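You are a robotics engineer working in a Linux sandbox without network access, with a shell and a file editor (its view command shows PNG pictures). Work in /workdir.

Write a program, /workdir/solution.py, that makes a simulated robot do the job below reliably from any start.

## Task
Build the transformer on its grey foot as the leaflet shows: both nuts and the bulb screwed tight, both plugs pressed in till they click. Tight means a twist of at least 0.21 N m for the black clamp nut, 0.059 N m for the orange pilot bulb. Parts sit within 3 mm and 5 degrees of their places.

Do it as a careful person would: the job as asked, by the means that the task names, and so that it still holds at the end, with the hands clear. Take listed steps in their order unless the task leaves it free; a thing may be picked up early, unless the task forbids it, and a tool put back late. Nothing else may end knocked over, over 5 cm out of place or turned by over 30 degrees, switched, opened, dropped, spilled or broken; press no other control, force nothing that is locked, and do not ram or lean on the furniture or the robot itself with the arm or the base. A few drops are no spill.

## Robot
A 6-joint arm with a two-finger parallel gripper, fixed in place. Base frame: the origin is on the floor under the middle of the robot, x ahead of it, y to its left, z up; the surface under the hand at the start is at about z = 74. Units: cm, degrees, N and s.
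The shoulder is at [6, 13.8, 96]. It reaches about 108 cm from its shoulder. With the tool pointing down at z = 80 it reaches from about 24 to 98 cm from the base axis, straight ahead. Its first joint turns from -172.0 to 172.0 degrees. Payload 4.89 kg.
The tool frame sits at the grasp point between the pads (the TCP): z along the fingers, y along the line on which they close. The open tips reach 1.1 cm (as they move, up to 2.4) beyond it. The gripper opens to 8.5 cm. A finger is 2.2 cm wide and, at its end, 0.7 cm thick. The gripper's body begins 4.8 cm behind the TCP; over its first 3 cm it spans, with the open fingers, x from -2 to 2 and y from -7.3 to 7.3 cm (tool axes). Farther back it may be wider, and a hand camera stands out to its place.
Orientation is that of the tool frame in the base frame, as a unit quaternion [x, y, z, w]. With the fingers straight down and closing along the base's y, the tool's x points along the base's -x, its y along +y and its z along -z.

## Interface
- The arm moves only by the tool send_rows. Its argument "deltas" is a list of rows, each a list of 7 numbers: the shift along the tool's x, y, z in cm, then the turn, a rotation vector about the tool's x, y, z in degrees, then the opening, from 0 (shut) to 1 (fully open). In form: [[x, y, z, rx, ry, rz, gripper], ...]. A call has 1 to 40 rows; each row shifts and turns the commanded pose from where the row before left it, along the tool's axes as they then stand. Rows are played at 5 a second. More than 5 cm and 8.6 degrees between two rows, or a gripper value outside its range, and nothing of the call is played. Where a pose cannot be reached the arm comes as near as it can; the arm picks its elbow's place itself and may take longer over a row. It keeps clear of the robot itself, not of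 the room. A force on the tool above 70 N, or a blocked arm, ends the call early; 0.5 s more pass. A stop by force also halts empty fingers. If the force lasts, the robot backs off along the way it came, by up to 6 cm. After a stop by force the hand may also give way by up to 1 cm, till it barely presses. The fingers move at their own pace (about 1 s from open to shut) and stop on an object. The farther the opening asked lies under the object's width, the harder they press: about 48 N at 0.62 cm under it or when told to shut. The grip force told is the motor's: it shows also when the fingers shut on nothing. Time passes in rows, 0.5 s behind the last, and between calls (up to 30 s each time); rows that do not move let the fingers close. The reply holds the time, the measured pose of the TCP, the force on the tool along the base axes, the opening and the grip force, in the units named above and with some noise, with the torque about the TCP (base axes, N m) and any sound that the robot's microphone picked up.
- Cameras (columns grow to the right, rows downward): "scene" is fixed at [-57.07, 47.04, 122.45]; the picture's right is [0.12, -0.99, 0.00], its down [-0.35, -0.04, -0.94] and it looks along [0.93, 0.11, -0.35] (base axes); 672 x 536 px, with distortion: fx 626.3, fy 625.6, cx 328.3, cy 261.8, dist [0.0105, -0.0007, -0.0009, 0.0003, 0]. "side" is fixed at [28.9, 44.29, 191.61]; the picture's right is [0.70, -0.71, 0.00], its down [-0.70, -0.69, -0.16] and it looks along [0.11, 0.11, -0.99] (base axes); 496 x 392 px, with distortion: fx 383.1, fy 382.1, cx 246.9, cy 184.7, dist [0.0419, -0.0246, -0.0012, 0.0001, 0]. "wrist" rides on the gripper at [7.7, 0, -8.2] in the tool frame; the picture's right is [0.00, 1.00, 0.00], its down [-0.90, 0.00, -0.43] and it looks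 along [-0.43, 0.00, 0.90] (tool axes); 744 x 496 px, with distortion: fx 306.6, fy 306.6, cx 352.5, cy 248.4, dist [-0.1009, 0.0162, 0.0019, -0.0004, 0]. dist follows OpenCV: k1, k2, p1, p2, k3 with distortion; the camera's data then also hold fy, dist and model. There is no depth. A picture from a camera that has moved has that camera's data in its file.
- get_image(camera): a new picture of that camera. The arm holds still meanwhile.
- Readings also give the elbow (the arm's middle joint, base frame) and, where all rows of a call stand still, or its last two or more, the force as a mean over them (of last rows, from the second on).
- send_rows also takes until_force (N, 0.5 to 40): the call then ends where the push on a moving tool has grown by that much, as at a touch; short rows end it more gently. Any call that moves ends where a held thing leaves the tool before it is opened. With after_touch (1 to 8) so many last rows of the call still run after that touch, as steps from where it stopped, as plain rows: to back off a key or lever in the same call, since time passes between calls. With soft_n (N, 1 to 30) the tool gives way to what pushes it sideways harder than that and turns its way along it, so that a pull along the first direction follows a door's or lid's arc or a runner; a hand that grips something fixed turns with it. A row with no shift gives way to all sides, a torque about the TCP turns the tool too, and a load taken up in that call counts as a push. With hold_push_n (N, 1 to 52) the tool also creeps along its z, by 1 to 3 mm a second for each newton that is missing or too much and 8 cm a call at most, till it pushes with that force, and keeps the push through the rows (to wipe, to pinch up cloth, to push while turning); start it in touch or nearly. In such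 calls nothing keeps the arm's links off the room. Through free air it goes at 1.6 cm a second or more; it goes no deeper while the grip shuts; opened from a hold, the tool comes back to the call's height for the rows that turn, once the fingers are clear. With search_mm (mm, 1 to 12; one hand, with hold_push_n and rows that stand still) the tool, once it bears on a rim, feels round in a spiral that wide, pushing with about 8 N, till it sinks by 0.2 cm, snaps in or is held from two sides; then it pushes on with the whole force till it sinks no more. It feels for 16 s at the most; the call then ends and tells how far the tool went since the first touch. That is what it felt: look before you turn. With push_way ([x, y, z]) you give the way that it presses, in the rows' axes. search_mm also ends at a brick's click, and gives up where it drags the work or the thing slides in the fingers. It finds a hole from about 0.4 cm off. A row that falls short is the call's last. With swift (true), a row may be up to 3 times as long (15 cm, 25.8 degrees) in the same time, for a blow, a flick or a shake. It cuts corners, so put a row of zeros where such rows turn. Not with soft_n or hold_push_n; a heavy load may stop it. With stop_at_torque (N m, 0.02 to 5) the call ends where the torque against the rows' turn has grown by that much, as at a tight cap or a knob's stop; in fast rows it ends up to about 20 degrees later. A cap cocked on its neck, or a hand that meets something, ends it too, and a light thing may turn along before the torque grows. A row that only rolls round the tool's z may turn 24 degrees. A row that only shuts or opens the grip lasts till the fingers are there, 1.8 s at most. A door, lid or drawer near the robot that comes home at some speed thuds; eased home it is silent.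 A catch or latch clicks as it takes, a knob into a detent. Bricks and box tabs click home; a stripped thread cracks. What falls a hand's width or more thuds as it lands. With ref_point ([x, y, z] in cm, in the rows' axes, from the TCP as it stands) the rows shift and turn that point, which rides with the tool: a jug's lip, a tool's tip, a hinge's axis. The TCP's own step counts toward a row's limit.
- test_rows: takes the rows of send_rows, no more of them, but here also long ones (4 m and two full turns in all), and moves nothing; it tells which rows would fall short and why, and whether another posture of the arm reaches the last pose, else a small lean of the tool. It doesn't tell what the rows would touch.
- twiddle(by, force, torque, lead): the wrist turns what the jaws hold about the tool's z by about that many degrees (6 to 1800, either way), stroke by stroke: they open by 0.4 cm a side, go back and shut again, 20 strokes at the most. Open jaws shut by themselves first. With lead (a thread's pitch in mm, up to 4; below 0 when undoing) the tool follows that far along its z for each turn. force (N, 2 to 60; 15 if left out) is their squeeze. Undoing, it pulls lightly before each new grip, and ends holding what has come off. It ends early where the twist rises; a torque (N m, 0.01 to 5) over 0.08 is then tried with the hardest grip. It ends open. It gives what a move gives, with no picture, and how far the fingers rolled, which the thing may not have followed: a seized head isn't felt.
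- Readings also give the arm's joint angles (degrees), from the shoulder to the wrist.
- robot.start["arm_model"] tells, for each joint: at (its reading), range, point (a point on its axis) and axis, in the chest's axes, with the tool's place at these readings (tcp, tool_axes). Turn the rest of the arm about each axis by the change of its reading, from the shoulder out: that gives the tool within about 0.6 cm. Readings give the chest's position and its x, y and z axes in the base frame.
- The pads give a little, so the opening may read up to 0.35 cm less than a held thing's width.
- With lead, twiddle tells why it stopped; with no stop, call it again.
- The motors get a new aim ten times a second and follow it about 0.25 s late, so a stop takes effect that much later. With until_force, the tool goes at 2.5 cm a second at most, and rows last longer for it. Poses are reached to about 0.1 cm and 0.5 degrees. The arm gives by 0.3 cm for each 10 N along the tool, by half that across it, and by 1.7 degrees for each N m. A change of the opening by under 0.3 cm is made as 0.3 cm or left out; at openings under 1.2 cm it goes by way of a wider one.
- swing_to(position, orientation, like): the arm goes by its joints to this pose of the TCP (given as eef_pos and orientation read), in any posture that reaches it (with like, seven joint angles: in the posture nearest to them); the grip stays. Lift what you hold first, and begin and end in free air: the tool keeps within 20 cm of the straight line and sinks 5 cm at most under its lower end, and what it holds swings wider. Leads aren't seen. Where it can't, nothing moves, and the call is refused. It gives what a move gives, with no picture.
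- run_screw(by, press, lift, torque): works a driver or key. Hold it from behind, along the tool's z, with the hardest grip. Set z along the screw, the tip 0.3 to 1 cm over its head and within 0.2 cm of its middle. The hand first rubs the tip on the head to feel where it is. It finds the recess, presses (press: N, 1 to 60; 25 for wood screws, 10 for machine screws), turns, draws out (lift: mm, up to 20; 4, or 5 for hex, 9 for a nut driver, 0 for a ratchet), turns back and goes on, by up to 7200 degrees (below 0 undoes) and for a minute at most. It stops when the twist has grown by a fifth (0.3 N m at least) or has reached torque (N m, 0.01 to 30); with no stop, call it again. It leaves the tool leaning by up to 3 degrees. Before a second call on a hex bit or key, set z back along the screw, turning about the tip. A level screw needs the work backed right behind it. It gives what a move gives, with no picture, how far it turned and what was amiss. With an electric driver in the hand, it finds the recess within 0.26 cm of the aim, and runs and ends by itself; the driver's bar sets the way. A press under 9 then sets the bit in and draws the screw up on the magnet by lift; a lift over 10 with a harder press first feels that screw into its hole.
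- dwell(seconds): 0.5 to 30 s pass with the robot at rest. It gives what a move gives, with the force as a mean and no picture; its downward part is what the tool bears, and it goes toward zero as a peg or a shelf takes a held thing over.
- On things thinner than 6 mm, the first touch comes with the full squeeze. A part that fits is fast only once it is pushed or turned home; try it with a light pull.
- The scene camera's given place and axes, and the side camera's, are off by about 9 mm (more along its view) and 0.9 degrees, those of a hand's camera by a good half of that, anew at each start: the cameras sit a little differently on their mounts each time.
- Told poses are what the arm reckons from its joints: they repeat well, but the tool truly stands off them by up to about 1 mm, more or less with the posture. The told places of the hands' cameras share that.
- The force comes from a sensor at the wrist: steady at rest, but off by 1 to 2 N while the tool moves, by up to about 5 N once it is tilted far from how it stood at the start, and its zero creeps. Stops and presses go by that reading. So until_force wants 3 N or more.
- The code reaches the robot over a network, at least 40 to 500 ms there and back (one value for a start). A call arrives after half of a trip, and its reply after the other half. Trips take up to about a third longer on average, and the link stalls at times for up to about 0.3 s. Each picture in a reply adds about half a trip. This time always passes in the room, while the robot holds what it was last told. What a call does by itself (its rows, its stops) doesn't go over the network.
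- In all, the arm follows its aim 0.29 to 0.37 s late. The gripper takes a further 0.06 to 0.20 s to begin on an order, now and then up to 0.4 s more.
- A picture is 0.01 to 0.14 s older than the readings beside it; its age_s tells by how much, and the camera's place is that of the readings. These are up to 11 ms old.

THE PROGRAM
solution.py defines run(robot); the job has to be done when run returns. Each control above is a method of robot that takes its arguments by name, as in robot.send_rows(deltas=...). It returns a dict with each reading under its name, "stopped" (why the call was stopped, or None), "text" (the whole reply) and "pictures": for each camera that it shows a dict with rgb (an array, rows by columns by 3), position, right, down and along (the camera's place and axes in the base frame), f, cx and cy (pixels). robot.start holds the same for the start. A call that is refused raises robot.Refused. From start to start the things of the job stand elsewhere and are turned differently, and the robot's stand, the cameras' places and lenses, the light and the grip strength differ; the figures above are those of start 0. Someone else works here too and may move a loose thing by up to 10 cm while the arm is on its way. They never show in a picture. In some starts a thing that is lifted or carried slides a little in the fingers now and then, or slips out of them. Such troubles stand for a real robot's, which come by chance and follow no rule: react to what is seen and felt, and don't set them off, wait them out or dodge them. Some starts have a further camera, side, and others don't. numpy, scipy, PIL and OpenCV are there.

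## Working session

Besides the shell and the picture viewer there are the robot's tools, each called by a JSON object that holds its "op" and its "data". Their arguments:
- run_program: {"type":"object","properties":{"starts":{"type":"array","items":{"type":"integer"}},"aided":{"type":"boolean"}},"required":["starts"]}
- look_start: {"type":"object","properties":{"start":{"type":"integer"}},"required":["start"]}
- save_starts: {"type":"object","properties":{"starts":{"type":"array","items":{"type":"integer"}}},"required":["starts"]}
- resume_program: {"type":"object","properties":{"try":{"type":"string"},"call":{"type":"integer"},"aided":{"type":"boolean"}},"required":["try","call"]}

Start 0 reads:
clock: 0.0
eef_pos: [54.34, 13.51, 100.64]
orientation: [-0.001, 1.0, 0.0, 0.001]
ft_force: [0.0, 0.0, 0.0]
torque: [0.0, 0.0, 0.0]
gripper_width: 8.52
grip_force: 0.1
joint angles: [0.1, 2.2, 0.0, 108.2, 110.4, 90.0, 0.1]
elbow: [7.6, 0.7, 138.5]
chest position: [-0.0, -0.0, 96.01]
chest axes: [[1.0, 0.0002, 0.0], [-0.0002, 1.0, 0.0], [0.0, 0.0, 1.0]]
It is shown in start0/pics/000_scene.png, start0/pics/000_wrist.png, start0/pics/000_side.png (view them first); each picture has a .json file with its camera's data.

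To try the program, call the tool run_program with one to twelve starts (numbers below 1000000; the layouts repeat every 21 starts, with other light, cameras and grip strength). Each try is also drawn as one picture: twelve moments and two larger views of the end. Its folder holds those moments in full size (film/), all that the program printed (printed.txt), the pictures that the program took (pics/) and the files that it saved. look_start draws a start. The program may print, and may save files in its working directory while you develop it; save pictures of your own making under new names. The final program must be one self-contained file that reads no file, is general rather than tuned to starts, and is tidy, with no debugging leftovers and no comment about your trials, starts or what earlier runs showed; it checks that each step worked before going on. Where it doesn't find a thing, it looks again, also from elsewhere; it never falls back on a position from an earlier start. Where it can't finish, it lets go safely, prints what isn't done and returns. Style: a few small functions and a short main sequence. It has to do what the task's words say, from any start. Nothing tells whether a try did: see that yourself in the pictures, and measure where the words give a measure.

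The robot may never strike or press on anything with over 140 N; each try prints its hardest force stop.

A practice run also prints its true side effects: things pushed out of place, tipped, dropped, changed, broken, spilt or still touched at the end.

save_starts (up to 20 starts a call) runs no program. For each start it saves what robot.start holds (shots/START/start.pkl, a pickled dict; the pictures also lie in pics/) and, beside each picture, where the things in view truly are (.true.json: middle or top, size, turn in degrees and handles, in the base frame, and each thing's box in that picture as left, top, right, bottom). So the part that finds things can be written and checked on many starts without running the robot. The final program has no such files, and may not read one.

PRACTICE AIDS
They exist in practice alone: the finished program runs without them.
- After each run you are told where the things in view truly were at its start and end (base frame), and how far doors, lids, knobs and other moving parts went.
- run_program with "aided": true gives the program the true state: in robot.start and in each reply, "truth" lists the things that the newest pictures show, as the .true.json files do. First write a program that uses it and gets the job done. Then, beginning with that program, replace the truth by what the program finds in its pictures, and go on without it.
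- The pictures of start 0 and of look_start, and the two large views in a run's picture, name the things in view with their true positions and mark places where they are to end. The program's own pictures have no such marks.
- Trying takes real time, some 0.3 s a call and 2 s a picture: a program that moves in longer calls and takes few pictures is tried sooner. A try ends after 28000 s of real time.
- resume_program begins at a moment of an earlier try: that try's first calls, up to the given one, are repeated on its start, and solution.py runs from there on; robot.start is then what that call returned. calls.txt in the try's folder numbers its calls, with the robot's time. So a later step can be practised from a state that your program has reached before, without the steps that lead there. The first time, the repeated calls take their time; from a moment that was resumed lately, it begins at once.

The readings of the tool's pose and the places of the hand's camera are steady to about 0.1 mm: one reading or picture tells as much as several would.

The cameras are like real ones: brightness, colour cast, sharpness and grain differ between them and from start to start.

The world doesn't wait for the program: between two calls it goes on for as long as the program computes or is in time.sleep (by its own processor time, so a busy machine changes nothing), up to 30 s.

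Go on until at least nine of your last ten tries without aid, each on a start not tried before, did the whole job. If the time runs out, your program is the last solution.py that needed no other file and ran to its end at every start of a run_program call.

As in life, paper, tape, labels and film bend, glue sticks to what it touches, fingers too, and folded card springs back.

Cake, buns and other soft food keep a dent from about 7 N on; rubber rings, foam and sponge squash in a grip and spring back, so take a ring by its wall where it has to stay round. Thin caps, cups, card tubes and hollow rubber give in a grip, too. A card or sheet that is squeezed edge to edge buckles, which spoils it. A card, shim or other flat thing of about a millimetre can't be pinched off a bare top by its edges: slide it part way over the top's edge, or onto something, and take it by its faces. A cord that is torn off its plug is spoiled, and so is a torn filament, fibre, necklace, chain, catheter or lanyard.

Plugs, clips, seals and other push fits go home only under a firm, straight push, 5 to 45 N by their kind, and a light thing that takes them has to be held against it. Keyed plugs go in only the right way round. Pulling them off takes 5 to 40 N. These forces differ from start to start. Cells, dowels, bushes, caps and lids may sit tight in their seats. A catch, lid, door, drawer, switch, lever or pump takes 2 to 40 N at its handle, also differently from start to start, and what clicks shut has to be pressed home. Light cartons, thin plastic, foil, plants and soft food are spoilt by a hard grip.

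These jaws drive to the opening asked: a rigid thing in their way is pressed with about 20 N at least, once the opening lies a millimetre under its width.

```bash
cd /workdir; ls -laR . | head -50; cat start0/pics/*.json; nproc; free -g; python3 -V; pip list 2>/dev/null
```

```text
.:
total 16
drwxr-xr-x  4 agent agent 4096 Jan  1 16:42 .
drwxr-xr-x 22 root  root  4096 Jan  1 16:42 ..
drwxr-xr-x  2 agent agent 4096 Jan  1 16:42 pics
drwxr-xr-x  3 agent agent 4096 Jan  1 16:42 start0

./pics:
total 8
drwxr-xr-x 2 agent agent 4096 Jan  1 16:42 .
drwxr-xr-x 4 agent agent 4096 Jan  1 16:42 ..

./start0:
total 12
drwxr-xr-x 3 agent agent 4096 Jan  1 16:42 .
drwxr-xr-x 4 agent agent 4096 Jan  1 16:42 ..
drwxr-xr-x 2 agent agent 4096 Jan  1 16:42 pics

./start0/pics:
total 1232
drwxr-xr-x 2 agent agent   4096 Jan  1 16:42 .
drwxr-xr-x 3 agent agent   4096 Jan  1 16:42 ..
-rw-r--r-- 1 agent agent    274 Jan  1  1970 000_scene.json
-rw-r--r-- 1 agent agent 433347 Jan  1  1970 000_scene.png
-rw-r--r-- 1 agent agent    272 Jan  1  1970 000_side.json
-rw-r--r-- 1 agent agent 265044 Jan  1  1970 000_side.png
-rw-r--r-- 1 agent agent    271 Jan  1  1970 000_wrist.json
-rw-r--r-- 1 agent agent 537756 Jan  1  1970 000_wrist.png
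{"position": [-57.07, 47.04, 122.45], "right": [0.1173, -0.9931, 0.0], "down": [-0.3454, -0.0408, -0.9376], "along": [0.9311, 0.11, -0.3478], "f": 626.3, "cx": 328.3, "cy": 261.8, "fy": 625.6, "dist": [0.0105, -0.0007, -0.0009, 0.0003, 0], "model": "radial", "age_s": 0.098}{"position": [28.9, 44.29, 191.61], "right": [0.7022, -0.712, 0.0], "down": [-0.7031, -0.6935, -0.1568], "along": [0.1117, 0.1101, -0.9876], "f": 383.1, "cx": 246.9, "cy": 184.7, "fy": 382.1, "dist": [0.0419, -0.0246, -0.0012, 0.0001, 0], "model": "radial", "age_s": 0.08}{"position": [46.68, 13.44, 108.85], "right": [-0.0007, 1.0, 0.0008], "down": [0.9023, 0.0004, 0.4312], "along": [0.4311, 0.001, -0.9023], "f": 306.6, "cx": 352.5, "cy": 248.4, "fy": 306.6, "dist": [-0.1009, 0.0162, 0.0019, -0.0004, 0], "model": "radial", "age_s": 0.023}2
               total        used        free      shared  buff/cache   available
Mem:               3           0           3           0           0           3
Swap:              0           0           0
Python 3.13.15
```

View /workdir/start0/pics/000_scene.png

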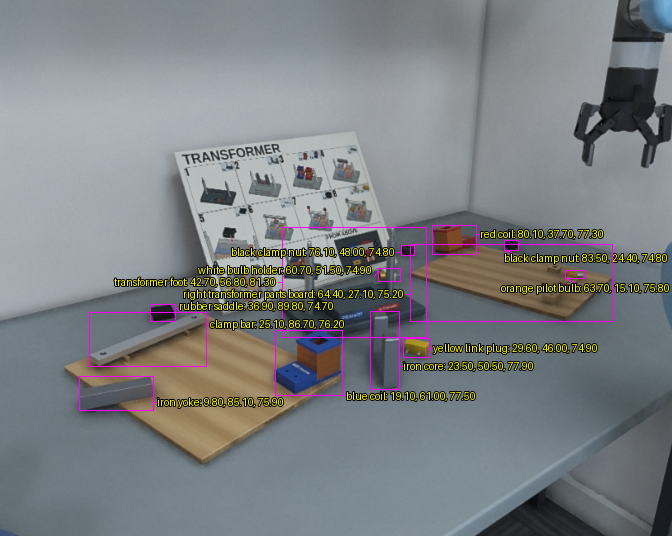

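View /workdir/start0/pics/000_wrist.png

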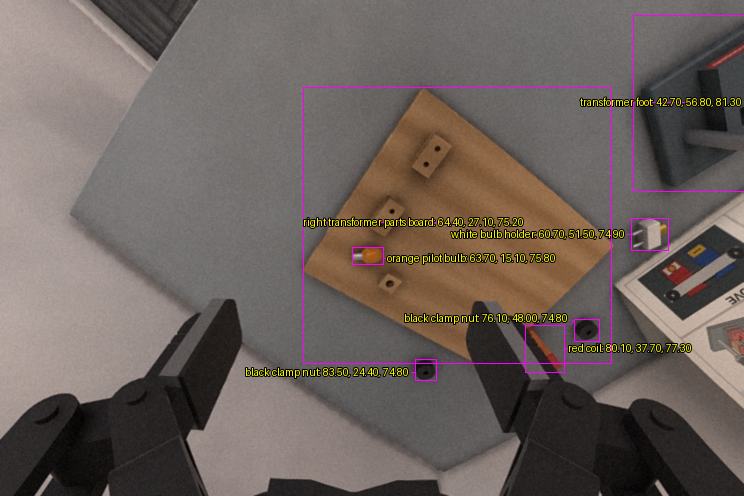

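View /workdir/start0/pics/000_side.png

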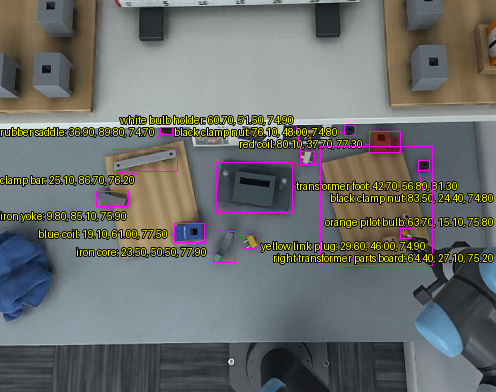

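{"op": "save_starts", "data": {"starts": [0,1,2,3,4,5,6,7,8,9,10,11,12,13,14,15,16,17,18,19]}}

```text
shots/0: start.pkl, pics/000_scene.true.json, pics/000_wrist.true.json, pics/000_side.true.json
shots/1: start.pkl, pics/000_scene.true.json, pics/000_wrist.true.json, pics/000_side.true.json
shots/2: start.pkl, pics/000_scene.true.json, pics/000_wrist.true.json, pics/000_side.true.json
shots/3: start.pkl, pics/000_scene.true.json, pics/000_wrist.true.json, pics/000_side.true.json
shots/4: start.pkl, pics/000_scene.true.json, pics/000_wrist.true.json, pics/000_side.true.json
shots/5: start.pkl, pics/000_scene.true.json, pics/000_wrist.true.json, pics/000_side.true.json
shots/6: start.pkl, pics/000_scene.true.json, pics/000_wrist.true.json, pics/000_side.true.json
shots/7: start.pkl, pics/000_scene.true.json, pics/000_wrist.true.json, pics/000_side.true.json
shots/8: start.pkl, pics/000_scene.true.json, pics/000_wrist.true.json, pics/000_side.true.json
shots/9: start.pkl, pics/000_scene.true.json, pics/000_wrist.true.json, pics/000_side.true.json
shots/10: start.pkl, pics/000_scene.true.json, pics/000_wrist.true.json, pics/000_side.true.json
shots/11: start.pkl, pics/000_scene.true.json, pics/000_wrist.true.json, pics/000_side.true.json
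shots/12: start.pkl, pics/000_scene.true.json, pics/000_wrist.true.json, pics/000_side.true.json
shots/13: start.pkl, pics/000_scene.true.json, pics/000_wrist.true.json, pics/000_side.true.json
shots/14: start.pkl, pics/000_scene.true.json, pics/000_wrist.true.json, pics/000_side.true.json
shots/15: start.pkl, pics/000_scene.true.json, pics/000_wrist.true.json, pics/000_side.true.json
shots/16: start.pkl, pics/000_scene.true.json, pics/000_wrist.true.json, pics/000_side.true.json
shots/17: start.pkl, pics/000_scene.true.json, pics/000_wrist.true.json, pics/000_side.true.json
shots/18: start.pkl, pics/000_scene.true.json, pics/000_wrist.true.json, pics/000_side.true.json
shots/19: start.pkl, pics/000_scene.true.json, pics/000_wrist.true.json, pics/000_side.true.json
```

```bash
cd /workdir; ls -R shots | head -40; python3 -c "
import numpy, scipy, cv2, PIL
print(numpy.__version__, scipy.__version__, cv2.__version__, PIL.__version__)"; python3 -c "
import sys; import pkgutil
print([m.name for m in pkgutil.iter_modules() if 'site-packages' in str(m.module_finder)])"; which gcc g++ cc
```

```text
shots:
0
1
10
11
12
13
14
15
16
17
18
19
2
3
4
5
6
7
8
9

shots/0:
pics
start.pkl

shots/0/pics:
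000_scene.json
000_scene.png
000_scene.true.json
000_side.json
000_side.png
000_side.true.json
000_wrist.json
000_wrist.png
000_wrist.true.json

shots/1:
pics
start.pkl
2.3.5 1.16.1 4.12.0 12.3.0
['OpenGL', 'PIL', 'absl', 'etils', 'fsspec', 'glfw', 'importlib_resources', 'mujoco', 'numpy', 'scipy', 'typing_extensions', 'zipp']which: no gcc in (/usr/local/sbin:/usr/local/bin:/usr/sbin:/usr/bin:/sbin:/bin)
which: no g++ in (/usr/local/sbin:/usr/local/bin:/usr/sbin:/usr/bin:/sbin:/bin)
which: no cc in (/usr/local/sbin:/usr/local/bin:/usr/sbin:/usr/bin:/sbin:/bin)
```

```bash
cd /workdir; cat shots/0/pics/000_scene.true.json; echo; cat shots/0/pics/000_side.true.json; python3 -c "
import pickle
d=pickle.load(open('shots/0/start.pkl','rb'))
for k,v in d.items():
    if k=='pictures':
        for c,p in v.items():
            print(c,{a:(b if a!='rgb' else b.shape) for a,b in p.items()})
    else: print(k,repr(v))
"
```

```text
{"time_s": 0.0, "things": [{"name": "transformer foot", "centre": [42.7, 56.8, 81.3], "size": [22.0, 13.0, 14.6], "yaw": -53.0, "tilt": 0, "foot_top_z": [74.0, 88.6], "box": [282, 227, 426, 337]}, {"name": "iron core", "centre": [23.5, 50.5, 77.9], "size": [9.0, 2.0, 7.8], "yaw": 16.0, "tilt": 0, "foot_top_z": [74.0, 81.8], "box": [370, 311, 399, 389]}, {"name": "blue coil", "centre": [19.1, 61.0, 77.5], "size": [4.6, 8.4, 5.2], "yaw": -131.0, "tilt": 0, "foot_top_z": [74.9, 80.1], "box": [275, 330, 342, 395]}, {"name": "red coil", "centre": [80.1, 37.7, 77.3], "size": [4.6, 8.4, 5.2], "yaw": 42.0, "tilt": 13, "foot_top_z": [74.0, 80.5], "box": [432, 225, 476, 254]}, {"name": "iron yoke", "centre": [9.8, 85.1, 75.9], "size": [9.0, 2.0, 2.0], "yaw": -60.0, "tilt": 0, "foot_top_z": [74.9, 76.9], "box": [79, 376, 153, 410]}, {"name": "rubber saddle", "centre":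 [36.9, 89.8, 74.7], "size": [3.6, 3.2, 1.4], "yaw": -58.0, "tilt": 0, "foot_top_z": [74.0, 75.4], "box": [150, 304, 175, 321]}, {"name": "clamp bar", "centre": [25.1, 86.7, 76.2], "size": [19.4, 2.4, 1.0], "yaw": -33.0, "tilt": 0, "foot_top_z": [75.7, 76.7], "box": [89, 312, 206, 366]}, {"name": "black clamp nut", "centre": [83.5, 24.4, 74.8], "size": [3.0, 3.0, 1.6], "yaw": 83.0, "tilt": 0, "foot_top_z": [74.0, 75.6], "box": [504, 240, 518, 250]}, {"name": "black clamp nut", "centre": [76.1, 48.0, 74.8], "size": [3.0, 3.0, 1.6], "yaw": -61.0, "tilt": 0, "foot_top_z": [74.0, 75.6], "box": [401, 245, 414, 255]}, {"name": "yellow link plug", "centre": [29.6, 46.0, 74.9], "size": [3.6, 1.8, 3.2], "yaw": 73.0, "tilt": 90, "foot_top_z": [74.0, 75.8], "box": [403, 338, 429, 357]}, {"name": "white bulb holder", "centre": [60.7, 51.5, 74.9], "size": [3.6, 1.8, 4.2], "yaw": -153.0, "tilt": 90, "foot_top_z": [74.0, 75.8], "box": [378, 268, 400, 281]}, {"name": "orange pilot bulb", "centre": [63.7, 15.1, 75.8], "size": [1.8, 1.8, 3.6], "yaw": -14.0, "tilt": 90, "foot_top_z": [74.9, 76.7], "box": [565, 270, 584, 278]}, {"name": "right transformer parts board", "centre": [64.4, 27.1, 75.2], "size": [25.0, 32.0, 2.5], "yaw": -32.0, "tilt": 0, "foot_top_z": [74.0, 76.5], "box": [410, 244, 612, 321]}]}
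{"time_s": 0.0, "things": [{"name": "transformer foot", "centre": [42.7, 56.8, 81.3], "size": [22.0, 13.0, 14.6], "yaw": -53.0, "tilt": 0, "foot_top_z": [74.0, 88.6], "box": [216, 162, 292, 212]}, {"name": "iron core", "centre": [23.5, 50.5, 77.9], "size": [9.0, 2.0, 7.8], "yaw": 16.0, "tilt": 0, "foot_top_z": [74.0, 81.8], "box": [213, 231, 235, 262]}, {"name": "blue coil", "centre": [19.1, 61.0, 77.5], "size": [4.6, 8.4, 5.2], "yaw": -131.0, "tilt": 0, "foot_top_z": [74.9, 80.1], "box": [174, 223, 204, 242]}, {"name": "red coil", "centre": [80.1, 37.7, 77.3], "size": [4.6, 8.4, 5.2], "yaw": 42.0, "tilt": 13, "foot_top_z": [74.0, 80.5], "box": [369, 131, 400, 152]}, {"name": "iron yoke", "centre": [9.8, 85.1, 75.9], "size": [9.0, 2.0, 2.0], "yaw": -60.0, "tilt": 0, "foot_top_z": [74.9, 76.9], "box": [96, 191, 128, 206]}, {"name": "rubber saddle", "centre": [36.9, 89.8, 74.7], "size": [3.6, 3.2, 1.4], "yaw": -58.0, "tilt": 0, "foot_top_z": [74.0, 75.4], "box": [160, 127, 172, 134]}, {"name": "clamp bar", "centre": [25.1, 86.7, 76.2], "size": [19.4, 2.4, 1.0], "yaw": -33.0, "tilt": 0, "foot_top_z": [75.7, 76.7], "box": [113, 149, 177, 171]}, {"name": "black clamp nut", "centre": [83.5, 24.4, 74.8], "size": [3.0, 3.0, 1.6], "yaw": 83.0, "tilt": 0, "foot_top_z": [74.0, 75.6], "box": [418, 160, 429, 170]}, {"name": "black clamp nut", "centre": [76.1, 48.0, 74.8], "size": [3.0, 3.0, 1.6], "yaw": -61.0, "tilt": 0, "foot_top_z": [74.0, 75.6], "box": [344, 125, 355, 135]}, {"name": "yellow link plug", "centre": [29.6, 46.0, 74.9], "size": [3.6, 1.8, 3.2], "yaw": 73.0, "tilt": 90, "foot_top_z": [74.0, 75.8], "box": [243, 235, 257, 248]}, {"name": "white bulb holder", "centre": [60.7, 51.5, 74.9], "size": [3.6, 1.8, 4.2], "yaw": -153.0, "tilt": 90, "foot_top_z": [74.0, 75.8], "box":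 [300, 151, 314, 164]}, {"name": "orange pilot bulb", "centre": [63.7, 15.1, 75.8], "size": [1.8, 1.8, 3.6], "yaw": -14.0, "tilt": 90, "foot_top_z": [74.9, 76.7], "box": [400, 228, 411, 238]}, {"name": "right transformer parts board", "centre": [64.4, 27.1, 75.2], "size": [25.0, 32.0, 2.5], "yaw": -32.0, "tilt": 0, "foot_top_z": [74.0, 76.5], "box": [320, 146, 432, 265]}]}stopped None
text 'clock: 0.0\neef_pos: [54.34, 13.51, 100.64]\norientation: [-0.001, 1.0, 0.0, 0.001]\nft_force: [0.0, 0.0, 0.0]\ntorque: [0.0, 0.0, 0.0]\ngripper_width: 8.52\ngrip_force: 0.1\njoint angles: [0.1, 2.2, 0.0, 108.2, 110.4, 90.0, 0.1]\nelbow: [7.6, 0.7, 138.5]\nchest position: [-0.0, -0.0, 96.01]\nchest axes: [[1.0, 0.0002, 0.0], [-0.0002, 1.0, 0.0], [0.0, 0.0, 1.0]]'
clock 0.0
eef_pos [54.34, 13.51, 100.64]
orientation [-0.001, 1.0, 0.0, 0.001]
ft_force [0.0, 0.0, 0.0]
torque [0.0, 0.0, 0.0]
gripper_width 8.52
grip_force 0.1
joint angles [0.1, 2.2, 0.0, 108.2, 110.4, 90.0, 0.1]
elbow [7.6, 0.7, 138.5]
chest position [-0.0, -0.0, 96.01]
chest axes [[1.0, 0.0002, 0.0], [-0.0002, 1.0, 0.0], [0.0, 0.0, 1.0]]
scene {'position': array([-57.07,  47.04, 122.45]), 'right': array([ 0.1173, -0.9931,  0.    ]), 'down': array([-0.3454, -0.0408, -0.9376]), 'along': array([ 0.9311,  0.11  , -0.3478]), 'f': 626.3, 'cx': 328.3, 'cy': 261.8, 'fy': 625.6, 'dist': array([ 0.0105, -0.0007, -0.0009,  0.0003,  0.    ]), 'model': 'radial', 'age_s': 0.098, 'rgb': (536, 672, 3)}
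wrist {'position': array([ 46.68,  13.44, 108.85]), 'right': array([-7.e-04,  1.e+00,  8.e-04]), 'down': array([9.023e-01, 4.000e-04, 4.312e-01]), 'along': array([ 0.4311,  0.001 , -0.9023]), 'f': 306.6, 'cx': 352.5, 'cy': 248.4, 'fy': 306.6, 'dist': array([-0.1009,  0.0162,  0.0019, -0.0004,  0.    ]), 'model': 'radial', 'age_s': 0.023, 'rgb': (496, 744, 3)}
side {'position': array([ 28.9 ,  44.29, 191.61]), 'right': array([ 0.7022, -0.712 ,  0.    ]), 'down': array([-0.7031, -0.6935, -0.1568]), 'along': array([ 0.1117,  0.1101, -0.9876]), 'f': 383.1, 'cx': 246.9, 'cy': 184.7, 'fy': 382.1, 'dist': array([ 0.0419, -0.0246, -0.0012,  0.0001,  0.    ]), 'model': 'radial', 'age_s': 0.08, 'rgb': (392, 496, 3)}
arm_model {'at': [0.14, 2.16, 0.0, 108.19, 110.43, 90.01, 0.09], 'range': [[-170.0, 170.0], [-95.0, 112.0], [0.0, 0.0], [2.0, 164.0], [-66.0, 273.0], [-170.0, 170.0], [-175.0, 175.0]], 'point': [[6.0, 0.0, 0.0], [5.97, 13.8, 0.0], [5.97, 13.8, 0.0], [7.6, 0.7, 42.47], [44.35, 0.79, 28.84], [44.32, 13.49, 28.84], [54.33, 13.52, 18.85]], 'axis': [[0.0, 0.0, 1.0], [-0.0024, 1.0, 0.0], [0.0, 0.0, 0.0], [-0.0024, 1.0, 0.0], [0.0024, -1.0, 0.0], [-1.0, -0.0024, -0.0013], [0.0013, -0.0002, -1.0]], 'slides': [False, False, False, False, False, False, False], 'tcp': [54.35, 13.51, 4.65], 'tool_axes': [[-1.0, -0.0009, -0.0013], [-0.0009, 1.0, -0.0002], [0.0013, -0.0002, -1.0]]}
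```

```bash
cd /workdir; mkdir -p v; python3 -c "
from PIL import Image
im=Image.open('shots/0/pics/000_scene.png').crop((40,110,640,480)).resize((1800,1110),Image.LANCZOS); im.save('v/a.png')
"
```

```text
(no output)
```

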